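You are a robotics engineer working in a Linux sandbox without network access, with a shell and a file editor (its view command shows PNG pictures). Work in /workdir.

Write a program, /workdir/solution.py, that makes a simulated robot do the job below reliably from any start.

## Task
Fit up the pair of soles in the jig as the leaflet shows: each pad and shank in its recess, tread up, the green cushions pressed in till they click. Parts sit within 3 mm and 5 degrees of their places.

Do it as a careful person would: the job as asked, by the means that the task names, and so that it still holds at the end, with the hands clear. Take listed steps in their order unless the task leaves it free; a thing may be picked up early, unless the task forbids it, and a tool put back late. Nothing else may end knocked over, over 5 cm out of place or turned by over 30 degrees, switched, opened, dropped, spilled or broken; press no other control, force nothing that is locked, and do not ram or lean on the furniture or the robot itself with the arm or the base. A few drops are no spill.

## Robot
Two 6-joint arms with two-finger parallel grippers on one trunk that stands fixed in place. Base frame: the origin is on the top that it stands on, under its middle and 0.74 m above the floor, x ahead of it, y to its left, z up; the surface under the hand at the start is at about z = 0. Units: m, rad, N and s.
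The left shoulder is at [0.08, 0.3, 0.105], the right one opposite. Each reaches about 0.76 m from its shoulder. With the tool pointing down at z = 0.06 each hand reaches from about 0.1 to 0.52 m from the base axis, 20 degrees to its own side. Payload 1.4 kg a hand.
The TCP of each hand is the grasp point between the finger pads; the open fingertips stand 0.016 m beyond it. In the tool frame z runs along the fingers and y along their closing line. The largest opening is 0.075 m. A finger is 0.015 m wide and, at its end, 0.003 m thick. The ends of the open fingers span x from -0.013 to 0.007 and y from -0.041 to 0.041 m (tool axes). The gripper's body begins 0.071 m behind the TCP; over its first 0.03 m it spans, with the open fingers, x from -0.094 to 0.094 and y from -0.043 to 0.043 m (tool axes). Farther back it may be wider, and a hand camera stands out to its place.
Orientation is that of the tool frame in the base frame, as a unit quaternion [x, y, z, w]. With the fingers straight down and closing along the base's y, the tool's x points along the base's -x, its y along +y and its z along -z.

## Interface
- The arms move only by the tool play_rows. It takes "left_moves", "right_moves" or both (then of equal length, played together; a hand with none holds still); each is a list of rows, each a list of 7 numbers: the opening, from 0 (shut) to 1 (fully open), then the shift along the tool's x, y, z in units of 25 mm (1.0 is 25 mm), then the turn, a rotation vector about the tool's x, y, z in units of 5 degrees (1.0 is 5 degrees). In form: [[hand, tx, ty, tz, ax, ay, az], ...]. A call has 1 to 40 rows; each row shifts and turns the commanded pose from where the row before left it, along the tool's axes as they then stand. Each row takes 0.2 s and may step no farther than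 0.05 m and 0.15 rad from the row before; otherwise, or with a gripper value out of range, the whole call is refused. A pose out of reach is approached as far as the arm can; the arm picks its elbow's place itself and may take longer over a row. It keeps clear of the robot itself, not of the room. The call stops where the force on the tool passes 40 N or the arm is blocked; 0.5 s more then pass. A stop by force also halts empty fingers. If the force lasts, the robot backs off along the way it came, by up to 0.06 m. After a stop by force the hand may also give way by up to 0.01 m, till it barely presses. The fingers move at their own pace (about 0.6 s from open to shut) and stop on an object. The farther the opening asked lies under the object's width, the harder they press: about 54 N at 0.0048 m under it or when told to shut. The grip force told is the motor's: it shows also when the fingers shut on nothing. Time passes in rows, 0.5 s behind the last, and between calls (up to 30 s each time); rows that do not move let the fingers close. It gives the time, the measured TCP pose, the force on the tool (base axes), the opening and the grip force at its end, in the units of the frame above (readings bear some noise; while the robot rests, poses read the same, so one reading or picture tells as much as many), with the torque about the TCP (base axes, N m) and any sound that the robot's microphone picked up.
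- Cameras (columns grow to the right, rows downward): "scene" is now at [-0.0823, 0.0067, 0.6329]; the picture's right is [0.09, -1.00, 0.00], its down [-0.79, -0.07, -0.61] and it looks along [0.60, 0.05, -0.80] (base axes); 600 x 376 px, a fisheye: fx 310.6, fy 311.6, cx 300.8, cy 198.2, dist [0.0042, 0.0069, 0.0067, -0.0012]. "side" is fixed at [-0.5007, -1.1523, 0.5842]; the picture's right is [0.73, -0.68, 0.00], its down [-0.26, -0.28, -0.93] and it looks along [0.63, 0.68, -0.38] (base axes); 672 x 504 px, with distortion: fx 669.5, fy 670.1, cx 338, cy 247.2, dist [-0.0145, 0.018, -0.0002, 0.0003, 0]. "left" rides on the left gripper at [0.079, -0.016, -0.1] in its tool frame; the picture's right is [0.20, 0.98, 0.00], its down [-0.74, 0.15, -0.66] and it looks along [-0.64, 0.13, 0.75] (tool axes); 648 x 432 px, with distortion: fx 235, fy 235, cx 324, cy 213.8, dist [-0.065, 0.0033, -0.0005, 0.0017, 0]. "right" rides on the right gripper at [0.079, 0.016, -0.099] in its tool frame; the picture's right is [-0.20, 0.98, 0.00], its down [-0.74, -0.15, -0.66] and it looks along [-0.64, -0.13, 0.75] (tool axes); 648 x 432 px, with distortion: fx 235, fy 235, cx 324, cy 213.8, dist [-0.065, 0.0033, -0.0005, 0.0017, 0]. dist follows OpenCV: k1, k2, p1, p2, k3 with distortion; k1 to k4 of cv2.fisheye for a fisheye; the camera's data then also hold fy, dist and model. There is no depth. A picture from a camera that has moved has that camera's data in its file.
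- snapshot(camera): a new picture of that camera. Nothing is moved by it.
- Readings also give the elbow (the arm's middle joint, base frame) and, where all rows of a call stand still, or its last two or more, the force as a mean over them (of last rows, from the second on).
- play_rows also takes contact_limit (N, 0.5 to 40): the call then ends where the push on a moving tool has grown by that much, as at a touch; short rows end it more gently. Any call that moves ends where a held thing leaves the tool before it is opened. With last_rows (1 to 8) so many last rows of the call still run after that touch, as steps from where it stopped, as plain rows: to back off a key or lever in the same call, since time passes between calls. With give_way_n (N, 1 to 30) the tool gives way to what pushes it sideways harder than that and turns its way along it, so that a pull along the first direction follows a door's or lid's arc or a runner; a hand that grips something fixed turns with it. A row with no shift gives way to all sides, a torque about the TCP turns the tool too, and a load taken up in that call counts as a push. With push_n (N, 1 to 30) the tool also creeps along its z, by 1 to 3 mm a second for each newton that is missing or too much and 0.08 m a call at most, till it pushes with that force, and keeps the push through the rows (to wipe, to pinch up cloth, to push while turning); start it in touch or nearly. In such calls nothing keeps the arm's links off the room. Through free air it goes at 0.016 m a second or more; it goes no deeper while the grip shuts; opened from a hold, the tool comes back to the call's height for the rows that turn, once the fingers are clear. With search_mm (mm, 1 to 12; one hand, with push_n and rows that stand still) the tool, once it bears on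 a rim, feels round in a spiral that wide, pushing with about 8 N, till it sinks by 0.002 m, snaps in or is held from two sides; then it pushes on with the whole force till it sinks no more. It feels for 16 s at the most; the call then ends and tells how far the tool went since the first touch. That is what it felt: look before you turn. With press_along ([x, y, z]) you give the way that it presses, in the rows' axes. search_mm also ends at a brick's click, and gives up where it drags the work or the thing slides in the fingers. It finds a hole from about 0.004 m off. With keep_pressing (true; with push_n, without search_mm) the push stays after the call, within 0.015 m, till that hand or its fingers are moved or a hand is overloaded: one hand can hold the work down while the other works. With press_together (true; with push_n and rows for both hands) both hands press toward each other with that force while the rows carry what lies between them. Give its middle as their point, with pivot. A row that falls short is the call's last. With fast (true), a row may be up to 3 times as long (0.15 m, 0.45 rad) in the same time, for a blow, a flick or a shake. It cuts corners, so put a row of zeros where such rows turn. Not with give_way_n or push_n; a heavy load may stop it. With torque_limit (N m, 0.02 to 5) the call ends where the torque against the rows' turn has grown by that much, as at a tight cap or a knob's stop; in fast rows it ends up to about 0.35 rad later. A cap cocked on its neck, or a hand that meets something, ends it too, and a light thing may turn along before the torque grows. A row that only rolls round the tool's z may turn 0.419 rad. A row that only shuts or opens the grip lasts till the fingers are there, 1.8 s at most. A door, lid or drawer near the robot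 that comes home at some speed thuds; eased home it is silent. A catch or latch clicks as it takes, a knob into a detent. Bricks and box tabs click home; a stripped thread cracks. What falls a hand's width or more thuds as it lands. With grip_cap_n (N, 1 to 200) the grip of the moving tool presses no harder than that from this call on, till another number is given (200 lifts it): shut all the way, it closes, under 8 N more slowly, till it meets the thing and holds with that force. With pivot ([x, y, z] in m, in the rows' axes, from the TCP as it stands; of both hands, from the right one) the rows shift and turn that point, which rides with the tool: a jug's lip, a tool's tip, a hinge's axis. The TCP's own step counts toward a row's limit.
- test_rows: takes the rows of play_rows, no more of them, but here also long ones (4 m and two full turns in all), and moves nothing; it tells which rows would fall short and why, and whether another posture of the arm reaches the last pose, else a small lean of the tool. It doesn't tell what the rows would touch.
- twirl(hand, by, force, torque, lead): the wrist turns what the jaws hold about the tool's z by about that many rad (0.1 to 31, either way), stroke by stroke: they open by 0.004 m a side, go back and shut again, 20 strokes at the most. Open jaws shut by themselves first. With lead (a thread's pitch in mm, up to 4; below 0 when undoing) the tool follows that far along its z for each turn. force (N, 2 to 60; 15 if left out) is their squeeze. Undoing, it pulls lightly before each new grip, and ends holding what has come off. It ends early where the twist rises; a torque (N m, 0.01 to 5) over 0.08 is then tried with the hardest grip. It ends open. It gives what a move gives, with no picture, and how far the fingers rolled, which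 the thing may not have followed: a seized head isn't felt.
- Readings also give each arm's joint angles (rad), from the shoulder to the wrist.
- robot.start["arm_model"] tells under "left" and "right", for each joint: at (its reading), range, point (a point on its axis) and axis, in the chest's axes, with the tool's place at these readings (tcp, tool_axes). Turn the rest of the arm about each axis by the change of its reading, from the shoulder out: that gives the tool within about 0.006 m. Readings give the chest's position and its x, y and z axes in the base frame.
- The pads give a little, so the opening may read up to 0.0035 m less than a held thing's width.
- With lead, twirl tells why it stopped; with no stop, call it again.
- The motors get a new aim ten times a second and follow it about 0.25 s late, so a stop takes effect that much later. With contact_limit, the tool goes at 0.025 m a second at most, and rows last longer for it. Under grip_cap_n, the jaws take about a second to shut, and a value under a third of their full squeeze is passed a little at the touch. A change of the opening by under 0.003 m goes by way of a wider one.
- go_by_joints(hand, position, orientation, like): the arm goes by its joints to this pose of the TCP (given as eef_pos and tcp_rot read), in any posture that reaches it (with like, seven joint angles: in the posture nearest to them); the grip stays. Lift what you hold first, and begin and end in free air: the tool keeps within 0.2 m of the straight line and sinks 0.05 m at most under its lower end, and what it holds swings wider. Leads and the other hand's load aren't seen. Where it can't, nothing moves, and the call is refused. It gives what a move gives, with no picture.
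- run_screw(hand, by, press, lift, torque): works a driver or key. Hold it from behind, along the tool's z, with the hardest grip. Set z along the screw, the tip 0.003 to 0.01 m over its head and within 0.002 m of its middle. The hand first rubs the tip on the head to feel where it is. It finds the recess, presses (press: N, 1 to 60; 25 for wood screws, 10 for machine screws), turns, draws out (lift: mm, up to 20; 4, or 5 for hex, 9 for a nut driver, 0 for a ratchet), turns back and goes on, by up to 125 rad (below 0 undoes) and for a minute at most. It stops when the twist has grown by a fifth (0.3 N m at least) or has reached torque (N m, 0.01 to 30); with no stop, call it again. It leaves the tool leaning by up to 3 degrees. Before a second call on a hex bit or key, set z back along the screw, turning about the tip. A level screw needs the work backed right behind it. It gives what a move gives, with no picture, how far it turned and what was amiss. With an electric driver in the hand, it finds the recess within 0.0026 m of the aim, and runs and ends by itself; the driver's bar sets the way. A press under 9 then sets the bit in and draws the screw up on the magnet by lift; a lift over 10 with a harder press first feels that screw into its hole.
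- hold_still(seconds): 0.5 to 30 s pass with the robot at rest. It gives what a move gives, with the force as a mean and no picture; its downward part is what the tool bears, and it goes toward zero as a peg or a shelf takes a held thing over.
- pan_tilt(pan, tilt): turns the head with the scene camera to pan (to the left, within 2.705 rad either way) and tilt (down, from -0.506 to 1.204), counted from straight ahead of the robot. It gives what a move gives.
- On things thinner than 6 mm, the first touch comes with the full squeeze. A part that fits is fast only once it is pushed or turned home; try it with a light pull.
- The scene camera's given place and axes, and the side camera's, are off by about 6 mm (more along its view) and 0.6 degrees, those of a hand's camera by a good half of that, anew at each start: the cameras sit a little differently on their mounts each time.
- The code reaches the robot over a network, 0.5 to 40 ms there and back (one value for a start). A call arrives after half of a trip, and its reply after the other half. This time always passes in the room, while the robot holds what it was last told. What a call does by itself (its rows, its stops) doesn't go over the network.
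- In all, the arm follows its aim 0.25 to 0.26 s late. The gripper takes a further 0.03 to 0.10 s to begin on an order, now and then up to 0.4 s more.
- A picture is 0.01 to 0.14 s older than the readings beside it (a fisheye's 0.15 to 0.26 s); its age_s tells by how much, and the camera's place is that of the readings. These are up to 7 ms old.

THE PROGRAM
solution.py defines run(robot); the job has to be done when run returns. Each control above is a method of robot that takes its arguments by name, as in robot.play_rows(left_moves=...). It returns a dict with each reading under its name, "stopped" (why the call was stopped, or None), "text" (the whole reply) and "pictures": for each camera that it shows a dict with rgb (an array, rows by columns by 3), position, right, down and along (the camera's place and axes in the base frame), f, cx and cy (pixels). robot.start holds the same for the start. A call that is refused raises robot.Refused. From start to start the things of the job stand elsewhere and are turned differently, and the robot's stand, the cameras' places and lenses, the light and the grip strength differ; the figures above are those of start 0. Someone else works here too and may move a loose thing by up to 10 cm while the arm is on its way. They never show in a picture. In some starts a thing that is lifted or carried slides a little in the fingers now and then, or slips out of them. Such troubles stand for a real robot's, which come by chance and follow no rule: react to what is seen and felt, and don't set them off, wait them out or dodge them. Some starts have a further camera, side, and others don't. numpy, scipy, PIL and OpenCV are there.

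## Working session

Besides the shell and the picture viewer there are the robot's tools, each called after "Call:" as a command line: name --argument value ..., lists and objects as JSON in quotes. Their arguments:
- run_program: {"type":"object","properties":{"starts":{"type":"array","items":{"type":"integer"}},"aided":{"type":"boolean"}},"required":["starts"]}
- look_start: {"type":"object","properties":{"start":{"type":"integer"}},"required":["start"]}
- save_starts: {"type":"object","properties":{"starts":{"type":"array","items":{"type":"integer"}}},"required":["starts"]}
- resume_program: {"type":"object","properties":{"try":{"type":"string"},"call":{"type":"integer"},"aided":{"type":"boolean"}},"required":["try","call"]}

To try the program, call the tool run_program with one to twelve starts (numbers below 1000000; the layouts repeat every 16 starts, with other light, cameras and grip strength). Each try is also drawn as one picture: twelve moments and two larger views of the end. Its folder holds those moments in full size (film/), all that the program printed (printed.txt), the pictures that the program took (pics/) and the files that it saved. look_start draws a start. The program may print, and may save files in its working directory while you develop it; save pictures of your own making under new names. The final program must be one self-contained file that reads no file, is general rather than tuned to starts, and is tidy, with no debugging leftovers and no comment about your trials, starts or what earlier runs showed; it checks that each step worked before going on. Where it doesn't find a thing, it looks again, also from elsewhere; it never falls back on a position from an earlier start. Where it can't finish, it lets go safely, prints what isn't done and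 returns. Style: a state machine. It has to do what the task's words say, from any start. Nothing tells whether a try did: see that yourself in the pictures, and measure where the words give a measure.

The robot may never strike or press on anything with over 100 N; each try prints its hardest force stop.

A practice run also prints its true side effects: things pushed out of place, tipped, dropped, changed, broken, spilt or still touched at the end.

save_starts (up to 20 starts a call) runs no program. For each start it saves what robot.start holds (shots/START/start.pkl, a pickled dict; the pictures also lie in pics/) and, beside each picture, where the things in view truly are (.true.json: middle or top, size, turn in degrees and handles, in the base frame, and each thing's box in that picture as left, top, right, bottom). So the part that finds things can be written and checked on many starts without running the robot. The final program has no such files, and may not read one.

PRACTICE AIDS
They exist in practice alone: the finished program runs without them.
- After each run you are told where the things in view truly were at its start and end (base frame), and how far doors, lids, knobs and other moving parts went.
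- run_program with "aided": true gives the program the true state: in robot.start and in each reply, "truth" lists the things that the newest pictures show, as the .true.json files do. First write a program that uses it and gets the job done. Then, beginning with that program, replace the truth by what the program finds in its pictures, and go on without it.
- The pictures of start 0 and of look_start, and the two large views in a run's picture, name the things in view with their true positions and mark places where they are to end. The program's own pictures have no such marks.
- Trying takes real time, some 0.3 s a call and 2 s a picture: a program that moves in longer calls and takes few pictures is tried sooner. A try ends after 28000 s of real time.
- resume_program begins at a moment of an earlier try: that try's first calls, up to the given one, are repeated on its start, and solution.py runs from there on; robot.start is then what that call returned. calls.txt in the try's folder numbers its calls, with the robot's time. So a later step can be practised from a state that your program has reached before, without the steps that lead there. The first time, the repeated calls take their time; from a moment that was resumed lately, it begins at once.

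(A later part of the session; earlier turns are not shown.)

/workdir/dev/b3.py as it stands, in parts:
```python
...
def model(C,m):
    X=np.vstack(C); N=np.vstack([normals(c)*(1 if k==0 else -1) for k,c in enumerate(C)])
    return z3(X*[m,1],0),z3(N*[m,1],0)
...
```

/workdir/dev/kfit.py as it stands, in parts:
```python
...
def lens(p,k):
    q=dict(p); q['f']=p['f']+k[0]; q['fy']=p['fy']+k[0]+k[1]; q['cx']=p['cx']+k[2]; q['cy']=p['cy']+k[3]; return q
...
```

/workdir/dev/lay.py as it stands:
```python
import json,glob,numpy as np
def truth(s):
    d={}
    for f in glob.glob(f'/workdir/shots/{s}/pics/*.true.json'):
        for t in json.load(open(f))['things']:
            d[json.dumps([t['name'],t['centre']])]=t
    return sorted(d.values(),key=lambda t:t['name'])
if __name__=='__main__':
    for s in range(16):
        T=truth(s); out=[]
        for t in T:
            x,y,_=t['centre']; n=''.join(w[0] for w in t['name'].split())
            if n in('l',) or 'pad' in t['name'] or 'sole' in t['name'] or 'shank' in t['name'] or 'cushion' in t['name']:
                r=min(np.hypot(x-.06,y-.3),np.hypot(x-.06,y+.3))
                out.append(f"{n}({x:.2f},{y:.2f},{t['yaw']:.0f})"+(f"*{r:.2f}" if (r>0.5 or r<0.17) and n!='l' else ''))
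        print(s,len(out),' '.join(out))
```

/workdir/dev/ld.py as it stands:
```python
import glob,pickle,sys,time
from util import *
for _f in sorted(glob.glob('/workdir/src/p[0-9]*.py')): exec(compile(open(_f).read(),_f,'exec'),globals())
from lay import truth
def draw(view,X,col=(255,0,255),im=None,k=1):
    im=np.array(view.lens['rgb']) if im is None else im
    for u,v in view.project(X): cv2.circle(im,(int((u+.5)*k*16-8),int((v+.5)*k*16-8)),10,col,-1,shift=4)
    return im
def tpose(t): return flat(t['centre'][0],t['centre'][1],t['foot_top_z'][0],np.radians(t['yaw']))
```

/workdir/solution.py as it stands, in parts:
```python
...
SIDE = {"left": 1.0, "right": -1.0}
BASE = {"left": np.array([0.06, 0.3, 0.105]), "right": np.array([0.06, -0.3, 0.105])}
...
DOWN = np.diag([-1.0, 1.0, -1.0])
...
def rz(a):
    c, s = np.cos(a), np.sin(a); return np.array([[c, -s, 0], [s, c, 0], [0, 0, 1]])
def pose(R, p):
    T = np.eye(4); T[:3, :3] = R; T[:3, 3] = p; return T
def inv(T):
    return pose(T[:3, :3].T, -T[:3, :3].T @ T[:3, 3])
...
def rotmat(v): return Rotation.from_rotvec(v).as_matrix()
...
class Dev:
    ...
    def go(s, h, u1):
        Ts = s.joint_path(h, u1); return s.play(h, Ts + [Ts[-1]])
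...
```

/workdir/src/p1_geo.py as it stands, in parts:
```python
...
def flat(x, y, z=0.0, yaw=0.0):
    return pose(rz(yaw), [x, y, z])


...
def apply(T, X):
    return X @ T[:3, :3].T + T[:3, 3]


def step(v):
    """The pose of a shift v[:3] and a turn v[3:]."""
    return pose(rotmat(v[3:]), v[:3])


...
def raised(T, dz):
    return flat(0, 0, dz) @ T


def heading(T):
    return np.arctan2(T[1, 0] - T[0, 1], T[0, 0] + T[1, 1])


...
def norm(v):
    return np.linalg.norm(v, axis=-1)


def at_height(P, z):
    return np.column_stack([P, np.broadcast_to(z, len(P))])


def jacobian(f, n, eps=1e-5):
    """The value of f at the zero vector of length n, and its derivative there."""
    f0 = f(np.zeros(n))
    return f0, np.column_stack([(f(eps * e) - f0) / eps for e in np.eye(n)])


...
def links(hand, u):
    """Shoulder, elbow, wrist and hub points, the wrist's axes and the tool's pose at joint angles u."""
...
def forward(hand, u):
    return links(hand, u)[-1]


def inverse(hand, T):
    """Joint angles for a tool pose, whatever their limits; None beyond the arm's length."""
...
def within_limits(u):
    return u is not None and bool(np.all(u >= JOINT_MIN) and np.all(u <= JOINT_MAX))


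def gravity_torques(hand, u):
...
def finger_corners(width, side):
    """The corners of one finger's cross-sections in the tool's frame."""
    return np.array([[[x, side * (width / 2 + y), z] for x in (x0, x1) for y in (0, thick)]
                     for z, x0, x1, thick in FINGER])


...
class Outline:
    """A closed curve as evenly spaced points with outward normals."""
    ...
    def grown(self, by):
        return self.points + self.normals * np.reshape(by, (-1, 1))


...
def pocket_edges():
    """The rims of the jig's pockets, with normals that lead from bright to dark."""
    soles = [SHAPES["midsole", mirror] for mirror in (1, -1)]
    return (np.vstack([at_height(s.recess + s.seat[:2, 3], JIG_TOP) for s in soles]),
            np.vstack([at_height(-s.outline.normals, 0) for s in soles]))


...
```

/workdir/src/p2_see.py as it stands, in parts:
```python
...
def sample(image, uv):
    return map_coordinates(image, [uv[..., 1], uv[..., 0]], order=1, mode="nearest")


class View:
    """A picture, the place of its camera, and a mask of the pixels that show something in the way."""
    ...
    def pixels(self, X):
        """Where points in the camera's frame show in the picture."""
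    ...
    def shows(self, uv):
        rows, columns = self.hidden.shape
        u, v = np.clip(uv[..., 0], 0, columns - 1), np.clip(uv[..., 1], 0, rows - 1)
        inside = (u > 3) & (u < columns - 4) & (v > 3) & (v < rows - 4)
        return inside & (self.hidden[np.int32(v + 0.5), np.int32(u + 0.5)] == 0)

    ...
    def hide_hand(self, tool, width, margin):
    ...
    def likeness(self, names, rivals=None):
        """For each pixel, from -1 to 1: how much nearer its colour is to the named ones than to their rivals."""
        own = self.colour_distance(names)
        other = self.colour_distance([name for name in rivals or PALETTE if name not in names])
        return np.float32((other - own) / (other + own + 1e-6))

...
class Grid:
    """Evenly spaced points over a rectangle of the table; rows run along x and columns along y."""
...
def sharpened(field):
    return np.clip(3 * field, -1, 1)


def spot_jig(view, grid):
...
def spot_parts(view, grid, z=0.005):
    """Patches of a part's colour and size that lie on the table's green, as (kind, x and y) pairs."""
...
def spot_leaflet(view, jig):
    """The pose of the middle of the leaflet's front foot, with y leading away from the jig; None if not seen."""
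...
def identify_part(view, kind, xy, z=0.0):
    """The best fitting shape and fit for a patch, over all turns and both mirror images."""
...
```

```bash
cd /workdir/src; cat > p3_arm.py <<'E'
# ---------------------------------------------------------------------------------------------------- the room

# Points that bound the gripper's body and its camera, in the tool's frame.
BODY = np.array([[x, s * y, z] for s in (-1, 1) for x, y, z in [
    (-0.094, 0.043, -0.071), (-0.04, 0.052, -0.068), (0.012, 0.052, -0.065), (0.098, 0.035, -0.086),
    (0.113, 0.035, -0.103), (0.08, 0.035, -0.135), (-0.094, 0.04, -0.13), (-0.085, 0.035, -0.2)]])
WALL_X, TRAVEL_HEIGHT = 0.755, 0.06


class Setback(Exception):
    """A step did not work; the state machine decides how to go on."""


def hand_points(width):
    return np.vstack([finger_corners(width, side)[[0, 3, 4]].reshape(-1, 3) for side in (-1, 1)] + [BODY])


class Room:
    """The things that stand too tall to be passed over."""

    def __init__(self):
        self.jig = None
        self.leaflet = None

    def clearance(self, X):
        """How far the nearest of some points is from the wall, the leaflet, the head's mast and the arms' bases."""
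        gaps = [WALL_X - X[:, 0], norm(X[:, :2]) - np.where(X[:, 2] < 0.08, 0.055, 0.04)]
        gaps += [np.maximum(norm(X[:, :2] - base[:2]) - 0.045, X[:, 2] - 0.15) for base in BASE.values()]
        if self.leaflet is not None:
            x, y, z = apply(inv(self.leaflet), X).T
            gaps.append(np.max([np.abs(x) - LEAFLET_HALF - 0.01, LEAFLET_LEAN * z - y, z - 0.27], 0))
        return np.min(gaps)


# ------------------------------------------------------------------------------------------------------ an arm
# What parts an arm's readings from its true pose: joint offsets, a shift of the base, the camera's seat, sag under
# load and backlash. These are the usual values and their spreads; Calibration finds the actual ones.

OFFSET, SHIFT, SEAT, SAG, LASH = slice(0, 6), slice(6, 9), slice(9, 15), slice(15, 21), slice(21, 27)
MODEL_USUAL = np.r_[np.zeros(15), 0, 0.0005, 0.002, 0.008, 0.004, 0, 0.0037, 0.0013, 0.0005, 0.001, 0.002, 0.0025]
MODEL_SPREAD = np.r_[0.02, 0.02, 0.02, 0.06, 0.03, 0.03, [0.02] * 3, [0.003] * 3, [0.006] * 3,
                     0, 0.0005, 0.001, 0.004, 0.006, 0, 0.001, 0.0005, 0.0005, 0.0007, 0.001, 0.001]
JOINT_NOISE = 0.0012
HOME = np.array([0, 0.44, 1.29, 1.42, 0, 0])


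class Arm:
    """Moves one arm to true poses, making up for its reading errors and its joints' friction."""

    def __init__(self, robot, hand, room):
        self.robot, self.hand, self.room = robot, hand, room
        self.model = MODEL_USUAL.copy()
        self.friction = np.array([0.0055, 0.0075, 0.016, 0.013, 0.015, 0.016])
        self.u, self.side = None, np.zeros(6)
        self.read(robot.start)
        self.aim = self.u.copy()
        self.opening = float(np.clip(self.width / FULL_OPENING, 0, 1))
        self.load = np.zeros((0, 3))

    # What the readings mean.

    def read(self, reply):
        s, q = SIDE[self.hand], reply[self.hand + "_joint angles"]
        u = np.array([-s * q[0], q[1], q[3], q[4], s * (q[5] - np.pi / 2), -s * q[6]])
        miss, J = jacobian(lambda d: forward(self.hand, u + d)[:3, 3] - reply[self.hand + "_eef_pos"], 6)
        u -= J.T @ np.linalg.solve(J @ J.T + 0.03 * np.eye(3), miss)
        if self.u is not None:
            lash, lag = np.maximum(self.model[LASH], 0.0005), self.aim - u
            pushed = (np.abs(u - self.u) > 0.02) & (np.abs(lag) > 0.003)
            self.side = np.where(pushed, np.sign(lag), np.clip(self.side + (u - self.u) / lash, -1, 1))
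        self.u, self.width, self.reply = u, reply[self.hand + "_gripper_width"], reply

    def joints(self, u, side, model):
        return u + model[OFFSET] + model[SAG] * gravity_torques(self.hand, u) - model[LASH] * side

    def tool_at(self, q, model=None):
        T = forward(self.hand, q)
        T[:3, 3] += (self.model if model is None else model)[SHIFT]
        return T

    def camera_on(self, tool, model=None):
        return tool @ CAMERA_MOUNT[self.hand] @ step((self.model if model is None else model)[SEAT])

    @property
    def q(self):
        """The true joint angles."""
        return self.joints(self.u, self.side, self.model)

    @property
    def tool(self):
        return self.tool_at(self.q)

    def reading_for(self, q, side=0.0):
        return 2 * q - self.joints(q, side, self.model)

    def solve(self, T):
        """True joint angles for a true tool pose; None where the arm cannot take it."""
        q = inverse(self.hand, pose(T[:3, :3], T[:3, 3] - self.model[SHIFT]))
        return q if q is not None and within_limits(q - self.model[OFFSET]) else None

    def look(self, margin=4):
        tool = self.tool
        view = View(self.robot.snapshot(camera=self.hand)["pictures"][self.hand], self.camera_on(tool))
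        view.hide_hand(tool, self.width, margin)
        keep(self, view)  #DEV
        return view

    # Where it may go.

    def points(self, T, width=None):
        return apply(T, np.vstack([hand_points(self.opening * FULL_OPENING if width is None else width), self.load]))

    def clearance(self, q, width=None):
        """The least distance of the hand and its load from tall things and from the arm's own upper link."""
        X = self.points(self.tool_at(q), width)
        shoulder, elbow = (p + self.model[SHIFT] for p in links(self.hand, q)[:2])
        along = np.clip((X - shoulder) @ (elbow - shoulder) / UPPER_ARM ** 2, 0, 1)
        return min(self.room.clearance(X), norm(X - shoulder - along[:, None] * (elbow - shoulder)).min() - 0.035)

    def lowest(self, q):
        return self.points(self.tool_at(q))[:, 2].min()

    def lifted(self, q, height):
        """Joint angles near q with which nothing of the hand hangs lower than a height."""
        q = q.copy()
        for _ in range(6):
            short = height - self.lowest(q)
            if short < 0.001:
                break
            higher = inverse(self.hand, raised(forward(self.hand, q), short))
            q = q - [0, short / 0.5, 0, 0, 0, 0] if higher is None else higher
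            q = np.clip(q, JOINT_MIN + self.model[OFFSET], JOINT_MAX + self.model[OFFSET])
        return q

    def leg(self, a, b, height):
        count = int(np.abs(b - a).max() / 0.08) + 1
        return [self.lifted(a + (b - a) * k / count, height) for k in range(1, count)] + [b]

    def route(self, goal, height=TRAVEL_HEIGHT):
        """A path of joint angles to a goal that keeps clear of the room; None if there is none."""
        start = self.q
        height = min(height, self.lowest(goal))
        margin = min(0.02, self.clearance(start) - 0.003, self.clearance(goal) - 0.003)
        middle = (start + goal) / 2

        def drawn_in(q, roll):
            return self.lifted(np.array([q[0], 0.45, 1.85, 1.0, 0, roll]), height)

        for stops in ([], [drawn_in(middle, middle[5])], [drawn_in(start, start[5]), drawn_in(goal, goal[5])],
                      [drawn_in(start, start[5]), drawn_in(middle, 0), drawn_in(goal, goal[5])]):
            corners = [start] + stops + [goal]
            path = [q for a, b in zip(corners, corners[1:]) for q in self.leg(a, b, height)]
            if all(self.clearance(q) > margin for q in path):
                return path
        return None

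    # Moving.

    def drag(self, q, direction):
        """How far the aim has to lead the joints for them to move in a direction."""
        load = np.abs(gravity_torques(self.hand, q))
        return direction * (self.friction + [0, 0.0017 * load[1], 0, 0, 0, 0]) - load * [0, 0.0003, 0.0008, 0.005, 0, 0]

    def rows(self, aims, openings=None):
        """Rows that take the commanded pose through a list of aims, split where a step would be too long."""
        rows, last = [], self.aim
        for aim, opening in zip(aims, openings or [self.opening] * len(aims)):
            count = 1
            while True:
                poses = [forward(self.hand, last + (aim - last) * k / count) for k in range(count + 1)]
                steps = [gap(A, B) for A, B in zip(poses, poses[1:])]
                if all(norm(s[:3]) < 0.048 and norm(s[3:]) < 0.145 for s in steps):
                    break
                count += 1
            rows += [[float(opening), *map(float, s[:3] / 0.025), *map(float, s[3:] / np.radians(5))] for s in steps]
            last = aim
        return rows

    def play(self, aims, openings=None):
        aims = [np.clip(aim, JOINT_MIN - 0.04, JOINT_MAX + 0.04) for aim in aims]
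        rows = self.rows(aims, openings)
        self.aim, self.opening = aims[-1], rows[-1][0]
        for k in range(0, len(rows), 40):
            reply = self.robot.play_rows(**{self.hand + "_moves": rows[k:k + 40]})
            note(self, reply)  #DEV
            if reply["stopped"]:
                self.read(reply)
                self.aim = self.u.copy()
                raise Setback(f"the {self.hand} arm was stopped: {reply['stopped']}")
        self.read(reply)
        return reply

    def aims_along(self, path):
        aims, last, direction = [], self.q, self.side
        for q in path:
            direction = np.where(np.abs(q - last) > 0.0005, np.sign(q - last), direction)
            aims.append(self.reading_for(q, direction) + self.drag(q, direction))
            last = q
        return aims

    def follow(self, path):
        """Runs along a path of true joint angles, slowing toward its end."""
        before = path[-2] if len(path) > 1 else self.q
        if np.abs(path[-1] - before).max() > 0.03:
            path = path[:-1] + [before + (path[-1] - before) * k for k in (0.6, 0.9, 1.0)]
        return self.play(self.aims_along(path))

    def travel(self, goal, height=TRAVEL_HEIGHT):
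        if self.lowest(self.q) < height - 0.015:
            self.follow(self.leg(self.q, self.lifted(self.q, height), 0.0))
        path = self.route(goal, height)
        if path is None:
            raise Setback(f"no free path for the {self.hand} arm")
        self.follow(path)

    def line(self, T, pace=0.015):
        """True joint angles along the straight way to a pose."""
        start = self.tool
        way = gap(start, T)
        count = int(max(norm(way[:3]) / pace, norm(way[3:]) / 0.08)) + 1
        path = [self.solve(start @ step(way * k / count)) for k in range(1, count + 1)]
        if path[-1] is None:
            raise Setback(f"a pose is out of the {self.hand} arm's reach")
        return [q for q in path if q is not None]

    def glide(self, T, pace=0.015):
        return self.follow(self.line(T, pace))

    def grip(self, width):
        return self.play([self.aim], [float(np.clip(width / FULL_OPENING, 0, 1))])

    def rest(self, yaw=0.9):
        self.travel(np.array([yaw * SIDE[self.hand], -0.15, 1.6, 1.2, 0, 0]), 0.1)


# ------------------------------------------------------------------------------------------------- calibration

class Calibration:
    """A Kalman filter over both arms' models and the jig's place, fed with the hand cameras' views of the jig."""

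    def __init__(self, arms, room):
        self.arms, self.room = arms, room
        self.slots = {hand: np.r_[27 * k:27 * k + 27, 54:57] for k, hand in enumerate(arms)}
        self.state = np.r_[MODEL_USUAL, MODEL_USUAL, room.jig[:2, 3], heading(room.jig)]
        self.covariance = np.diag(np.r_[MODEL_SPREAD, MODEL_SPREAD, 0.02, 0.02, 0.04] ** 2)
        self.random = np.random.default_rng(0)
        for arm in arms.values():
            self.update(arm, lambda x, arm=arm: (arm.tool_at(arm.joints(HOME, 0, x), x)
                                                 - forward(arm.hand, HOME))[:3, 3], np.eye(3) * 0.004 ** 2)

    def update(self, arm, miss, noise):
        """Takes in a measurement: `miss` of the arm's part of the state is zero but for noise."""
        slot, state = self.slots[arm.hand], self.state
        for _ in range(3):
            value, J = jacobian(lambda d: miss(state[slot] + d), 30)
            H = np.zeros((len(value), 57))
            H[:, slot] = J
            spread = H @ self.covariance @ H.T + noise
            surprise = value + H @ (self.state - state)
            gain = self.covariance @ H.T @ np.linalg.inv(spread)
            state = self.state - gain @ surprise
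        log("   surprise %.1f" % (surprise @ np.linalg.solve(spread, surprise)))  #DEV
        if surprise @ np.linalg.solve(spread, surprise) > 80:
            return False
        self.state, self.covariance = state, self.covariance - gain @ spread @ gain.T
        for hand, each in self.arms.items():
            each.model = state[self.slots[hand]][:27]
        self.room.jig = flat(state[54], state[55], 0, state[56])
        return True

    @staticmethod
    def jig_in_camera(arm, u, side, x):
        return inv(arm.camera_on(arm.tool_at(arm.joints(u, side, x), x), x)) @ flat(x[27], x[28], 0, x[29])

    def sensitivity(self, arm, u, side):
        x = self.state[self.slots[arm.hand]]
        M = self.jig_in_camera(arm, u, side, x)
        return jacobian(lambda d: gap(M, self.jig_in_camera(arm, u, side, x + d)), 30)[1]

    def doubt(self, arm):
        slot = self.slots[arm.hand]
        return self.covariance[np.ix_(slot, slot)]

    def search(self, view, spread):
        """The jig's pose in a view, among random poses around the expected one, drawn ever closer to the best."""
        rim, inward = (a[::3] for a in pocket_edges())
        border = Outline(box(JIG_HALF), 0.015)
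        pale, dark = rim - 0.005 * inward, rim + 0.007 * inward
        inside, outside = (at_height(border.grown(d), JIG_TOP) for d in (-0.007, 0.012))
        shade = cv2.GaussianBlur(view.bright, (0, 0), 1.5)
        plate = cv2.GaussianBlur(sharpened(view.likeness(DARK)), (0, 0), 2.5)

        def contrast(field, Ms, high, low, scale):
            a, b = (view.pixels(X @ Ms[:, :3, :3].transpose(0, 2, 1) + Ms[:, None, :3, 3]) for X in (high, low))
            steps = np.clip((sample(field, a) - sample(field, b)) / scale, -1, 1)
            return np.mean(steps * (view.shows(a) & view.shows(b)), 1)

        M, mean = inv(view.place) @ self.room.jig, np.zeros(6)
        for count in (1500, 600, 400, 400, 400):
            draws = self.random.multivariate_normal(mean, spread, count, check_valid="ignore")
            Ms = np.array([M @ step(d) for d in draws])
            score = contrast(shade, Ms, pale, dark, 0.2) + 0.5 * contrast(plate, Ms, inside, outside, 2.0)
            best = draws[np.argsort(score)[-20:]]
            mean, spread = best.mean(0), np.cov(best.T) + 0.1 * spread
        return view.place @ M @ step(mean)

    def observe(self, arm):
        """Takes a picture of the jig and learns from it; tells whether that worked."""
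        view, u, side = arm.look(8), arm.u, arm.side
        J = self.sensitivity(arm, u, side)
        jitter = JOINT_NOISE ** 2 * J[:, OFFSET] @ J[:, OFFSET].T
        spread = J @ self.doubt(arm) @ J.T + jitter
        guess = self.search(view, 2 * spread) if np.trace(spread[:3, :3]) > 0.002 ** 2 else self.room.jig
        fit = Fit(view, view.rgb[..., 0], guess, pocket_edges(), (7, 5, 3, 2, 2), IN_SPACE, 4)
        log("   jig fit", round(fit.support, 2), round(fit.seen, 2), (gap(self.room.jig, fit.pose) * 1e3).round(1))  #DEV
        if fit.support < 0.6 or fit.seen < 0.3:
            return False
        M = inv(view.place) @ fit.pose
        noise = np.linalg.inv(fit.information + np.eye(6)) + jitter + np.diag([2e-4] * 3 + [7e-4] * 3) ** 2
        return self.update(arm, lambda x: gap(M, self.jig_in_camera(arm, u, side, x)), noise)

    def viewpoints(self, arm, count=120):
        """Random postures from which the hand camera sees most of the jig's pockets."""
        rim, found = pocket_edges()[0][::8], []
        for _ in range(40000):
            draw = self.random.uniform
            place = BASE[arm.hand] * [1, 1, 0] + rz(draw(-1.5, 1.5)) @ [draw(0.15, 0.58), 0, draw(0.07, 0.2)]
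            if norm(place - self.room.jig[:3, 3]) > 0.42:
                continue
            T = pose(rotmat([*self.random.normal(0, 0.35, 2), 0]) @ rz(draw(-np.pi, np.pi)) @ DOWN, place)
            x, y, z = apply(inv(arm.camera_on(T)) @ self.room.jig, rim).T
            in_sight = (np.abs(x) < 1.3 * z) & (y > -0.85 * z) & (y < np.where(np.abs(x) < 0.6 * z, 0.0, 0.5) * z)
            q = arm.solve(T) if in_sight.mean() > 0.6 else None
            if q is not None and arm.clearance(q) > 0.04 and arm.lowest(q) > 0.06:
                found.append(q)
                if len(found) == count:
                    break
        return found

    def interest(self, arm):
        """Weights on the state whose product with its covariance is the mean square error of work on the table."""
        x, rows = self.state[self.slots[arm.hand]], []
        for yaw, (shoulder, elbow), roll in itertools.product((-0.7, 0.3), ((0.3, 2.3), (1.0, 1.1)), (-1.5, 0, 1.5)):
            u = np.array([yaw * SIDE[arm.hand], shoulder, elbow, np.pi - shoulder - elbow, 0, roll])
            T = arm.tool_at(arm.joints(u, 0, x), x)
            J = jacobian(lambda d: gap(T, arm.tool_at(arm.joints(u, 0, x + d), x + d)), 30)[1]
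            rows.append(J[2:5] * [[1], [0.1], [0.1]])
        rows.append(2 * np.eye(30)[9:11])
        rows = np.vstack(rows)
        return rows.T @ rows / 12

    def calibrate(self, arm, views=12):
        """Visits the viewpoints that tell most, until the arm is known well enough."""
        postures, interest = self.viewpoints(arm), self.interest(arm)
        Js = [self.sensitivity(arm, q, 0) for q in postures]
        learnt = 0
        for _ in range(2 * views):
            doubt = self.doubt(arm)
            log("  doubt %.2f mm" % (1e3 * np.sqrt(np.trace(interest @ doubt))))  #DEV
            if learnt >= views or not postures:
                break
            height = 0.06 if learnt > 1 else 0.1

            def worth(k):
                J = Js[k]
                noise = JOINT_NOISE ** 2 * J[:, OFFSET] @ J[:, OFFSET].T + np.diag([4e-4] * 3 + [2e-3] * 3) ** 2
                gain = np.trace(interest @ doubt @ J.T @ np.linalg.solve(J @ doubt @ J.T + noise, J @ doubt))
                return gain * (arm.lowest(postures[k]) > height) / (3 + np.abs(postures[k] - arm.q).max())

            best = max(range(len(postures)), key=worth)
            Js.pop(best)
            path = arm.route(postures.pop(best), height + 0.01)
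            if path is not None:
                arm.follow(path)
                learnt += self.observe(arm)
        return learnt >= views // 2


E
cat > d0_head.py <<'E'
import pickle, time as _time
KEPT = []; TAG = [""]; CLOCK = [0.0]; TRUTH = {}
np.set_printoptions(precision=4, suppress=True, linewidth=200)
def log(*a): print("[%6.1f]" % CLOCK[0], *a, flush=True)
def keep(arm, view):
    d = dict(tag=TAG[0], lens={k: v for k, v in view.lens.items() if k != "rgb"}, png=cv2.imencode(".png", np.asarray(view.lens["rgb"]))[1], place=view.place, clock=CLOCK[0])
    if arm is not None: d.update(hand=arm.hand, u=arm.u, side=arm.side, aim=arm.aim, model=arm.model, width=arm.width, tool=arm.tool)
    with open("kept.pkl", "ab") as f: pickle.dump(d, f)
    KEPT.append(1); log("   pic", len(KEPT) - 1, TAG[0])
def note(arm, reply):
    CLOCK[0] = reply["clock"]
    extra = [l for l in reply["text"].split("\n") if l.strip() and not l.startswith(("clock", "left_", "right_", "chest", "head")) and "joints allow" not in l]
    if reply["stopped"] or extra: log("!!", reply["stopped"], extra)
E
cat > e1.py <<'E'
def survey(robot, arms, room):
    for arm in arms.values(): arm.opening = 1.0; arm.rest(1.9)
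    views = []
    for pan in (0.55, 0.0, -0.55):
        robot.pan_tilt(pan=pan, tilt=0.98); robot.hold_still(seconds=0.5)
        r = robot.snapshot(camera="scene"); v = View(r["pictures"]["scene"]); keep(None, v); views.append(v)
    sc, room.jig = spot_jig(views[1], Grid((0.1, -0.55), (0.62, 0.55), 0.006))
    room.leaflet = spot_leaflet(views[1], room.jig)
    log("jig", sc, room.jig[:2, 3], None if room.leaflet is None else room.leaflet[:2, 3])
    return views
def run(robot):
    room = Room(); arms = {h: Arm(robot, h, room) for h in SIDE}
    log({k: v for k, v in robot.start.items() if "joint" in k or "pos" in k})
    views = survey(robot, arms, room)
    cal = Calibration(arms, room)
    spots = [s for s in spot_parts(views[1], Grid((-0.02, -0.92), (0.8, 0.8), 0.003))]
    for h, arm in arms.items():
        TAG[0] = "cal"; arm.rest(0.3); t = _time.time()
        log(h, cal.calibrate(arm), arm.model, room.jig[:2, 3], _time.time() - t)
        mine = [s for s in spots if np.sign(s[1][1]) == SIDE[h] and 0.2 < norm(s[1] - BASE[h][:2]) < 0.48][:3]
        for kind, xy in mine:
            TAG[0] = "part %s %.3f %.3f" % (kind, *xy); d = xy - BASE[h][:2]; a = np.arctan2(d[1], d[0])
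            q = arm.solve(pose(rz(a) @ DOWN, [*(xy - 0.0 * d / norm(d)), 0.08]))
            if q is None or arm.clearance(q) < 0.02: continue
            arm.travel(q); log("  miss", (gap(arm.tool, arm.tool_at(q)) * 1e3).round(1)); v = arm.look()
            sp = [s for s in spot_parts(v, Grid(xy - 0.1, xy + 0.1, 0.0015)) if s[0] == kind]
            if sp:
                sh, f = identify_part(v, kind, sp[0][1]); log("  found", sh.name, f.pose[:2, 3], np.degrees(heading(f.pose)), f.support, f.seen)
        arm.rest()
    pickle.dump((cal.state, cal.covariance), open("cal.pkl", "wb"))
E
cat > ../build.sh <<'E'
#!/bin/bash
# usage: build.sh [tail files...]   |   build.sh final
cd /workdir/src
if [ "$1" = final ]; then cat p[0-9]*.py | grep -v '#DEV' > ../solution.py
else cat p[0-9]*.py d0_head.py "$@" > ../solution.py; fi
python -c "compile(open('/workdir/solution.py').read(),'s','exec')" && wc -l ../solution.py
E
chmod +x ../build.sh; ../build.sh e1.py
cd ../dev; cat > y2.py <<'E'
from ld import *
exec(open('../src/d0_head.py').read()); keep=lambda *a:None
L=pickle.load(open('../runs/003_start0/log.pkl','rb'))
st=pickle.load(open('../shots/0/start.pkl','rb'))
class R:
    start=st
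    def snapshot(s,camera): return dict(pictures={camera:s.pic})
r=R(); room=Room(); room.jig=flat(0.355,-0.155,0,np.radians(-88)); room.leaflet=flat(0.56,-0.227,0,-np.pi/2); arms={h:Arm(r,h,room) for h in SIDE}; cal=Calibration(arms,room)
for h,arm in arms.items():
    t=time.time(); V=cal.viewpoints(arm); print(len(V),time.time()-t); W=cal.interest(arm); n=0
    for l in L:
        if l['cam']!=h: continue
        arm.aim=inverse(h,l['cmd'][h]); arm.read(l['r']); r.pic=l['pic']
        if norm(arm.tool[:3,3]-room.jig[:3,3])>0.25: continue
        t=time.time(); print(cal.observe(arm),round(time.time()-t,2),1e3*np.sqrt(np.trace(W@cal.doubt(arm)))); n+=1
        if n>13: break
    print(arm.model,room.jig[:2,3])
E
python y2.py
```

```text
1009 ../solution.pyTraceback (most recent call last):
  File "/workdir/dev/y2.py", line 8, in <module>
    r=R(); room=Room(); room.jig=flat(0.355,-0.155,0,np.radians(-88)); room.leaflet=flat(0.56,-0.227,0,-np.pi/2); arms={h:Arm(r,h,room) for h in SIDE}; cal=Calibration(arms,room)
                                                                                                                                                            ~~~~~~~~~~~^^^^^^^^^^^
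  File "/workdir/src/p3_arm.py", line 248, in __init__
    self.update(arm, lambda x, arm=arm: (arm.tool_at(arm.joints(HOME, 0, x), x)
    ~~~~~~~~~~~^^^^^^^^^^^^^^^^^^^^^^^^^^^^^^^^^^^^^^^^^^^^^^^^^^^^^^^^^^^^^^^^
                                         - forward(arm.hand, HOME))[:3, 3], np.eye(3) * 0.004 ** 2)
                                         ^^^^^^^^^^^^^^^^^^^^^^^^^^^^^^^^^^^^^^^^^^^^^^^^^^^^^^^^^^
  File "/workdir/src/p3_arm.py", line 262, in update
    log("   surprise %.1f" % (surprise @ np.linalg.solve(spread, surprise)))  #DEV
    ^^^
NameError: name 'log' is not defined
```

```bash
cd /workdir/dev; cat >> ld.py <<'E'
exec(open('/workdir/src/d0_head.py').read()); keep=lambda *a:None
def kept(run):
    out=[]
    with open(f'/workdir/runs/{run}/kept.pkl','rb') as f:
        while True:
            try: out.append(pickle.load(f))
            except EOFError: return out
def kview(d,margin=4):
    v=View(dict(d['lens'],rgb=cv2.imdecode(d['png'],1)),d['place'])
    if 'tool' in d: v.hide_hand(d['tool'],d['width'],margin)
    return v
E
sed -i '2d' y2.py; python y2.py
```

```text
[   0.0]    surprise 0.0
[   0.0]    surprise 0.0
120 0.8574366569519043
[   0.0]    jig fit 0.99 0.23 [ 19.9   9.    3.  -14.7 -22.7 -62.8]
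False 0.96 8.380810806027633
[   0.0]    jig fit 0.98 0.85 [ 23.7   6.5  -4.  -17.   -1.1 -59.6]
[   0.0]    surprise 3.5
True 0.56 4.382725589286471
[   0.0]    jig fit 0.98 0.48 [-3.2 -0.3  2.5  6.5 -9.5 -4.8]
[   0.0]    surprise 0.9
True 0.58 3.226456093593696
[   0.0]    jig fit 0.97 0.84 [ 1.2 -1.4  0.5 -1.4 -0.2  0.8]
[   0.0]    surprise 3.1
True 0.6 2.4611032061808538
[   0.0]    jig fit 0.98 0.57 [ 0.5 -0.7 -0.2 -3.3  0.6 -4.1]
[   0.0]    surprise 1.7
True 0.62 2.360685185058031
[   0.0]    jig fit 0.98 0.56 [-0.1  0.7  0.   0.3 -3.1  0.8]
[   0.0]    surprise 0.9
True 0.54 1.8519823908666433
[   0.0]    jig fit 0.98 0.69 [-0.4  0.6  0.  -0.5  4.9  3.3]
[   0.0]    surprise 3.4
True 0.09 1.4605077063450496
[   0.0]    jig fit 0.98 0.59 [-0.8  1.8 -0.6 -2.9  1.9  4.1]
[   0.0]    surprise 5.2
True 0.55 1.3858981881790158
[   0.0]    jig fit 0.97 0.87 [ 0.4  0.3  0.2  1.7 -0.1  0.4]
[   0.0]    surprise 0.5
True 0.11 1.348413763270618
[   0.0]    jig fit 0.97 0.83 [ 0.2 -0.4 -0.6  4.1 -0.8 -1.8]
[   0.0]    surprise 3.2
True 0.54 1.223800357877254
[   0.0]    jig fit 0.98 0.84 [-1.3 -0.3 -0.9 -1.5  3.8 -2.3]
[   0.0]    surprise 3.7
True 0.1 1.1824215108561587
[   0.0]    jig fit 0.97 0.87 [ 0.8 -0.1 -0.   1.3 -1.6 -2.9]
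[   0.0]    surprise 1.4
True 0.1 1.1640003762631814
[   0.0]    jig fit 0.98 0.28 [-0.5  0.8 -0.3 -1.8 -0.7  2.8]
False 0.05 1.1640003762631814
[   0.0]    jig fit 0.98 0.8 [ 0.5 -0.2 -0.3 -1.4 -3.  -1.6]
[   0.0]    surprise 2.4
True 0.08 1.1309129808053364
[-0.0015 -0.0079 -0.0056  0.0199  0.0253 -0.0269  0.0047 -0.0018 -0.0013  0.0018  0.0006 -0.0029 -0.0018 -0.0006 -0.0031  0.      0.0008  0.002   0.0043  0.0076  0.      0.0033  0.0013  0.0005
  0.0004  0.0023  0.0025] [ 0.372  -0.1703]
120 0.7640156745910645
[   0.0]    jig fit 0.97 0.85 [  5.4  -0.   -5.5  55.3 -31.7  -1.3]
[   0.0]    surprise 1.9
True 0.74 4.385808600692893
[   0.0]    jig fit 0.97 0.37 [-0.6  5.6  0.8 15.   5.3  1.1]
[   0.0]    surprise 4.4
True 0.69 3.7451016980083494
[   0.0]    jig fit 0.98 0.77 [-2.4  1.6  1.6 -3.1  3.3 -6.3]
[   0.0]    surprise 4.4
True 0.69 2.3474720989955276
[   0.0]    jig fit 0.97 0.74 [-1.3  1.   0.5  2.8 -2.9  1.7]
[   0.0]    surprise 2.0
True 0.69 1.7440489951167628
[   0.0]    jig fit 0.99 0.45 [-0.1 -2.   0.1 -8.3  6.   6.4]
[   0.0]    surprise 7.6
True 0.12 1.446641890658751
[   0.0]    jig fit 0.98 0.71 [-0.5 -0.4  0.6 -4.3  7.3 -0.1]
[   0.0]    surprise 5.3
True 0.09 1.325409366728748
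[   0.0]    jig fit 0.98 0.75 [ 0.9  0.7  0.8 -2.   3.8  0.9]
[   0.0]    surprise 7.3
True 0.09 1.2985268754680324
[   0.0]    jig fit 0.99 0.18 [-0.2 -0.7 -0.3  1.2 -3.7 -1.2]
False 0.05 1.2985268754680324
[   0.0]    jig fit 0.98 0.83 [-0.6 -0.2 -1.3 -0.1 -2.8  3.2]
[   0.0]    surprise 6.2
True 0.09 1.2271224111083865
[   0.0]    jig fit 0.98 0.94 [-1.7 -0.   0.3 -6.9 12.8  0.1]
[   0.0]    surprise 22.8
True 0.1 1.2072301070096414
[   0.0]    jig fit 0.98 0.12 [-1.  -0.4 -1.9  0.7 -7.   2.7]
False 0.07 1.2072301070096414
[   0.0]    jig fit 0.98 0.81 [-0.5 -0.4  0.6 -2.3  1.7 -0.1]
[   0.0]    surprise 2.8
True 0.09 1.0848626303753537
[   0.0]    jig fit 0.97 0.83 [ 1.5 -2.5 -1.  -6.7 -3.3 -1.3]
[   0.0]    surprise 11.5
True 0.08 1.0518221827811656
[   0.0]    jig fit 0.0 0.0 [ 0.  0.  0. -0.  0.  0.]
False 0.03 1.0518221827811656
[-0.0026 -0.0027 -0.011   0.0913  0.0152 -0.007   0.021  -0.0015 -0.0072  0.      0.0039 -0.0017 -0.0024 -0.0031 -0.003   0.     -0.0002  0.0018  0.0059 -0.0058  0.      0.003   0.0011  0.0002
  0.0017  0.0009  0.0027] [ 0.3703 -0.17  ]
```

```bash
cd /workdir; sed -i 's/fit.support < 0.6 or fit.seen < 0.3/fit.support < 0.6 or fit.seen < 0.2/' src/p3_arm.py; ./build.sh e1.py
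```

```text
1009 ../solution.py
```

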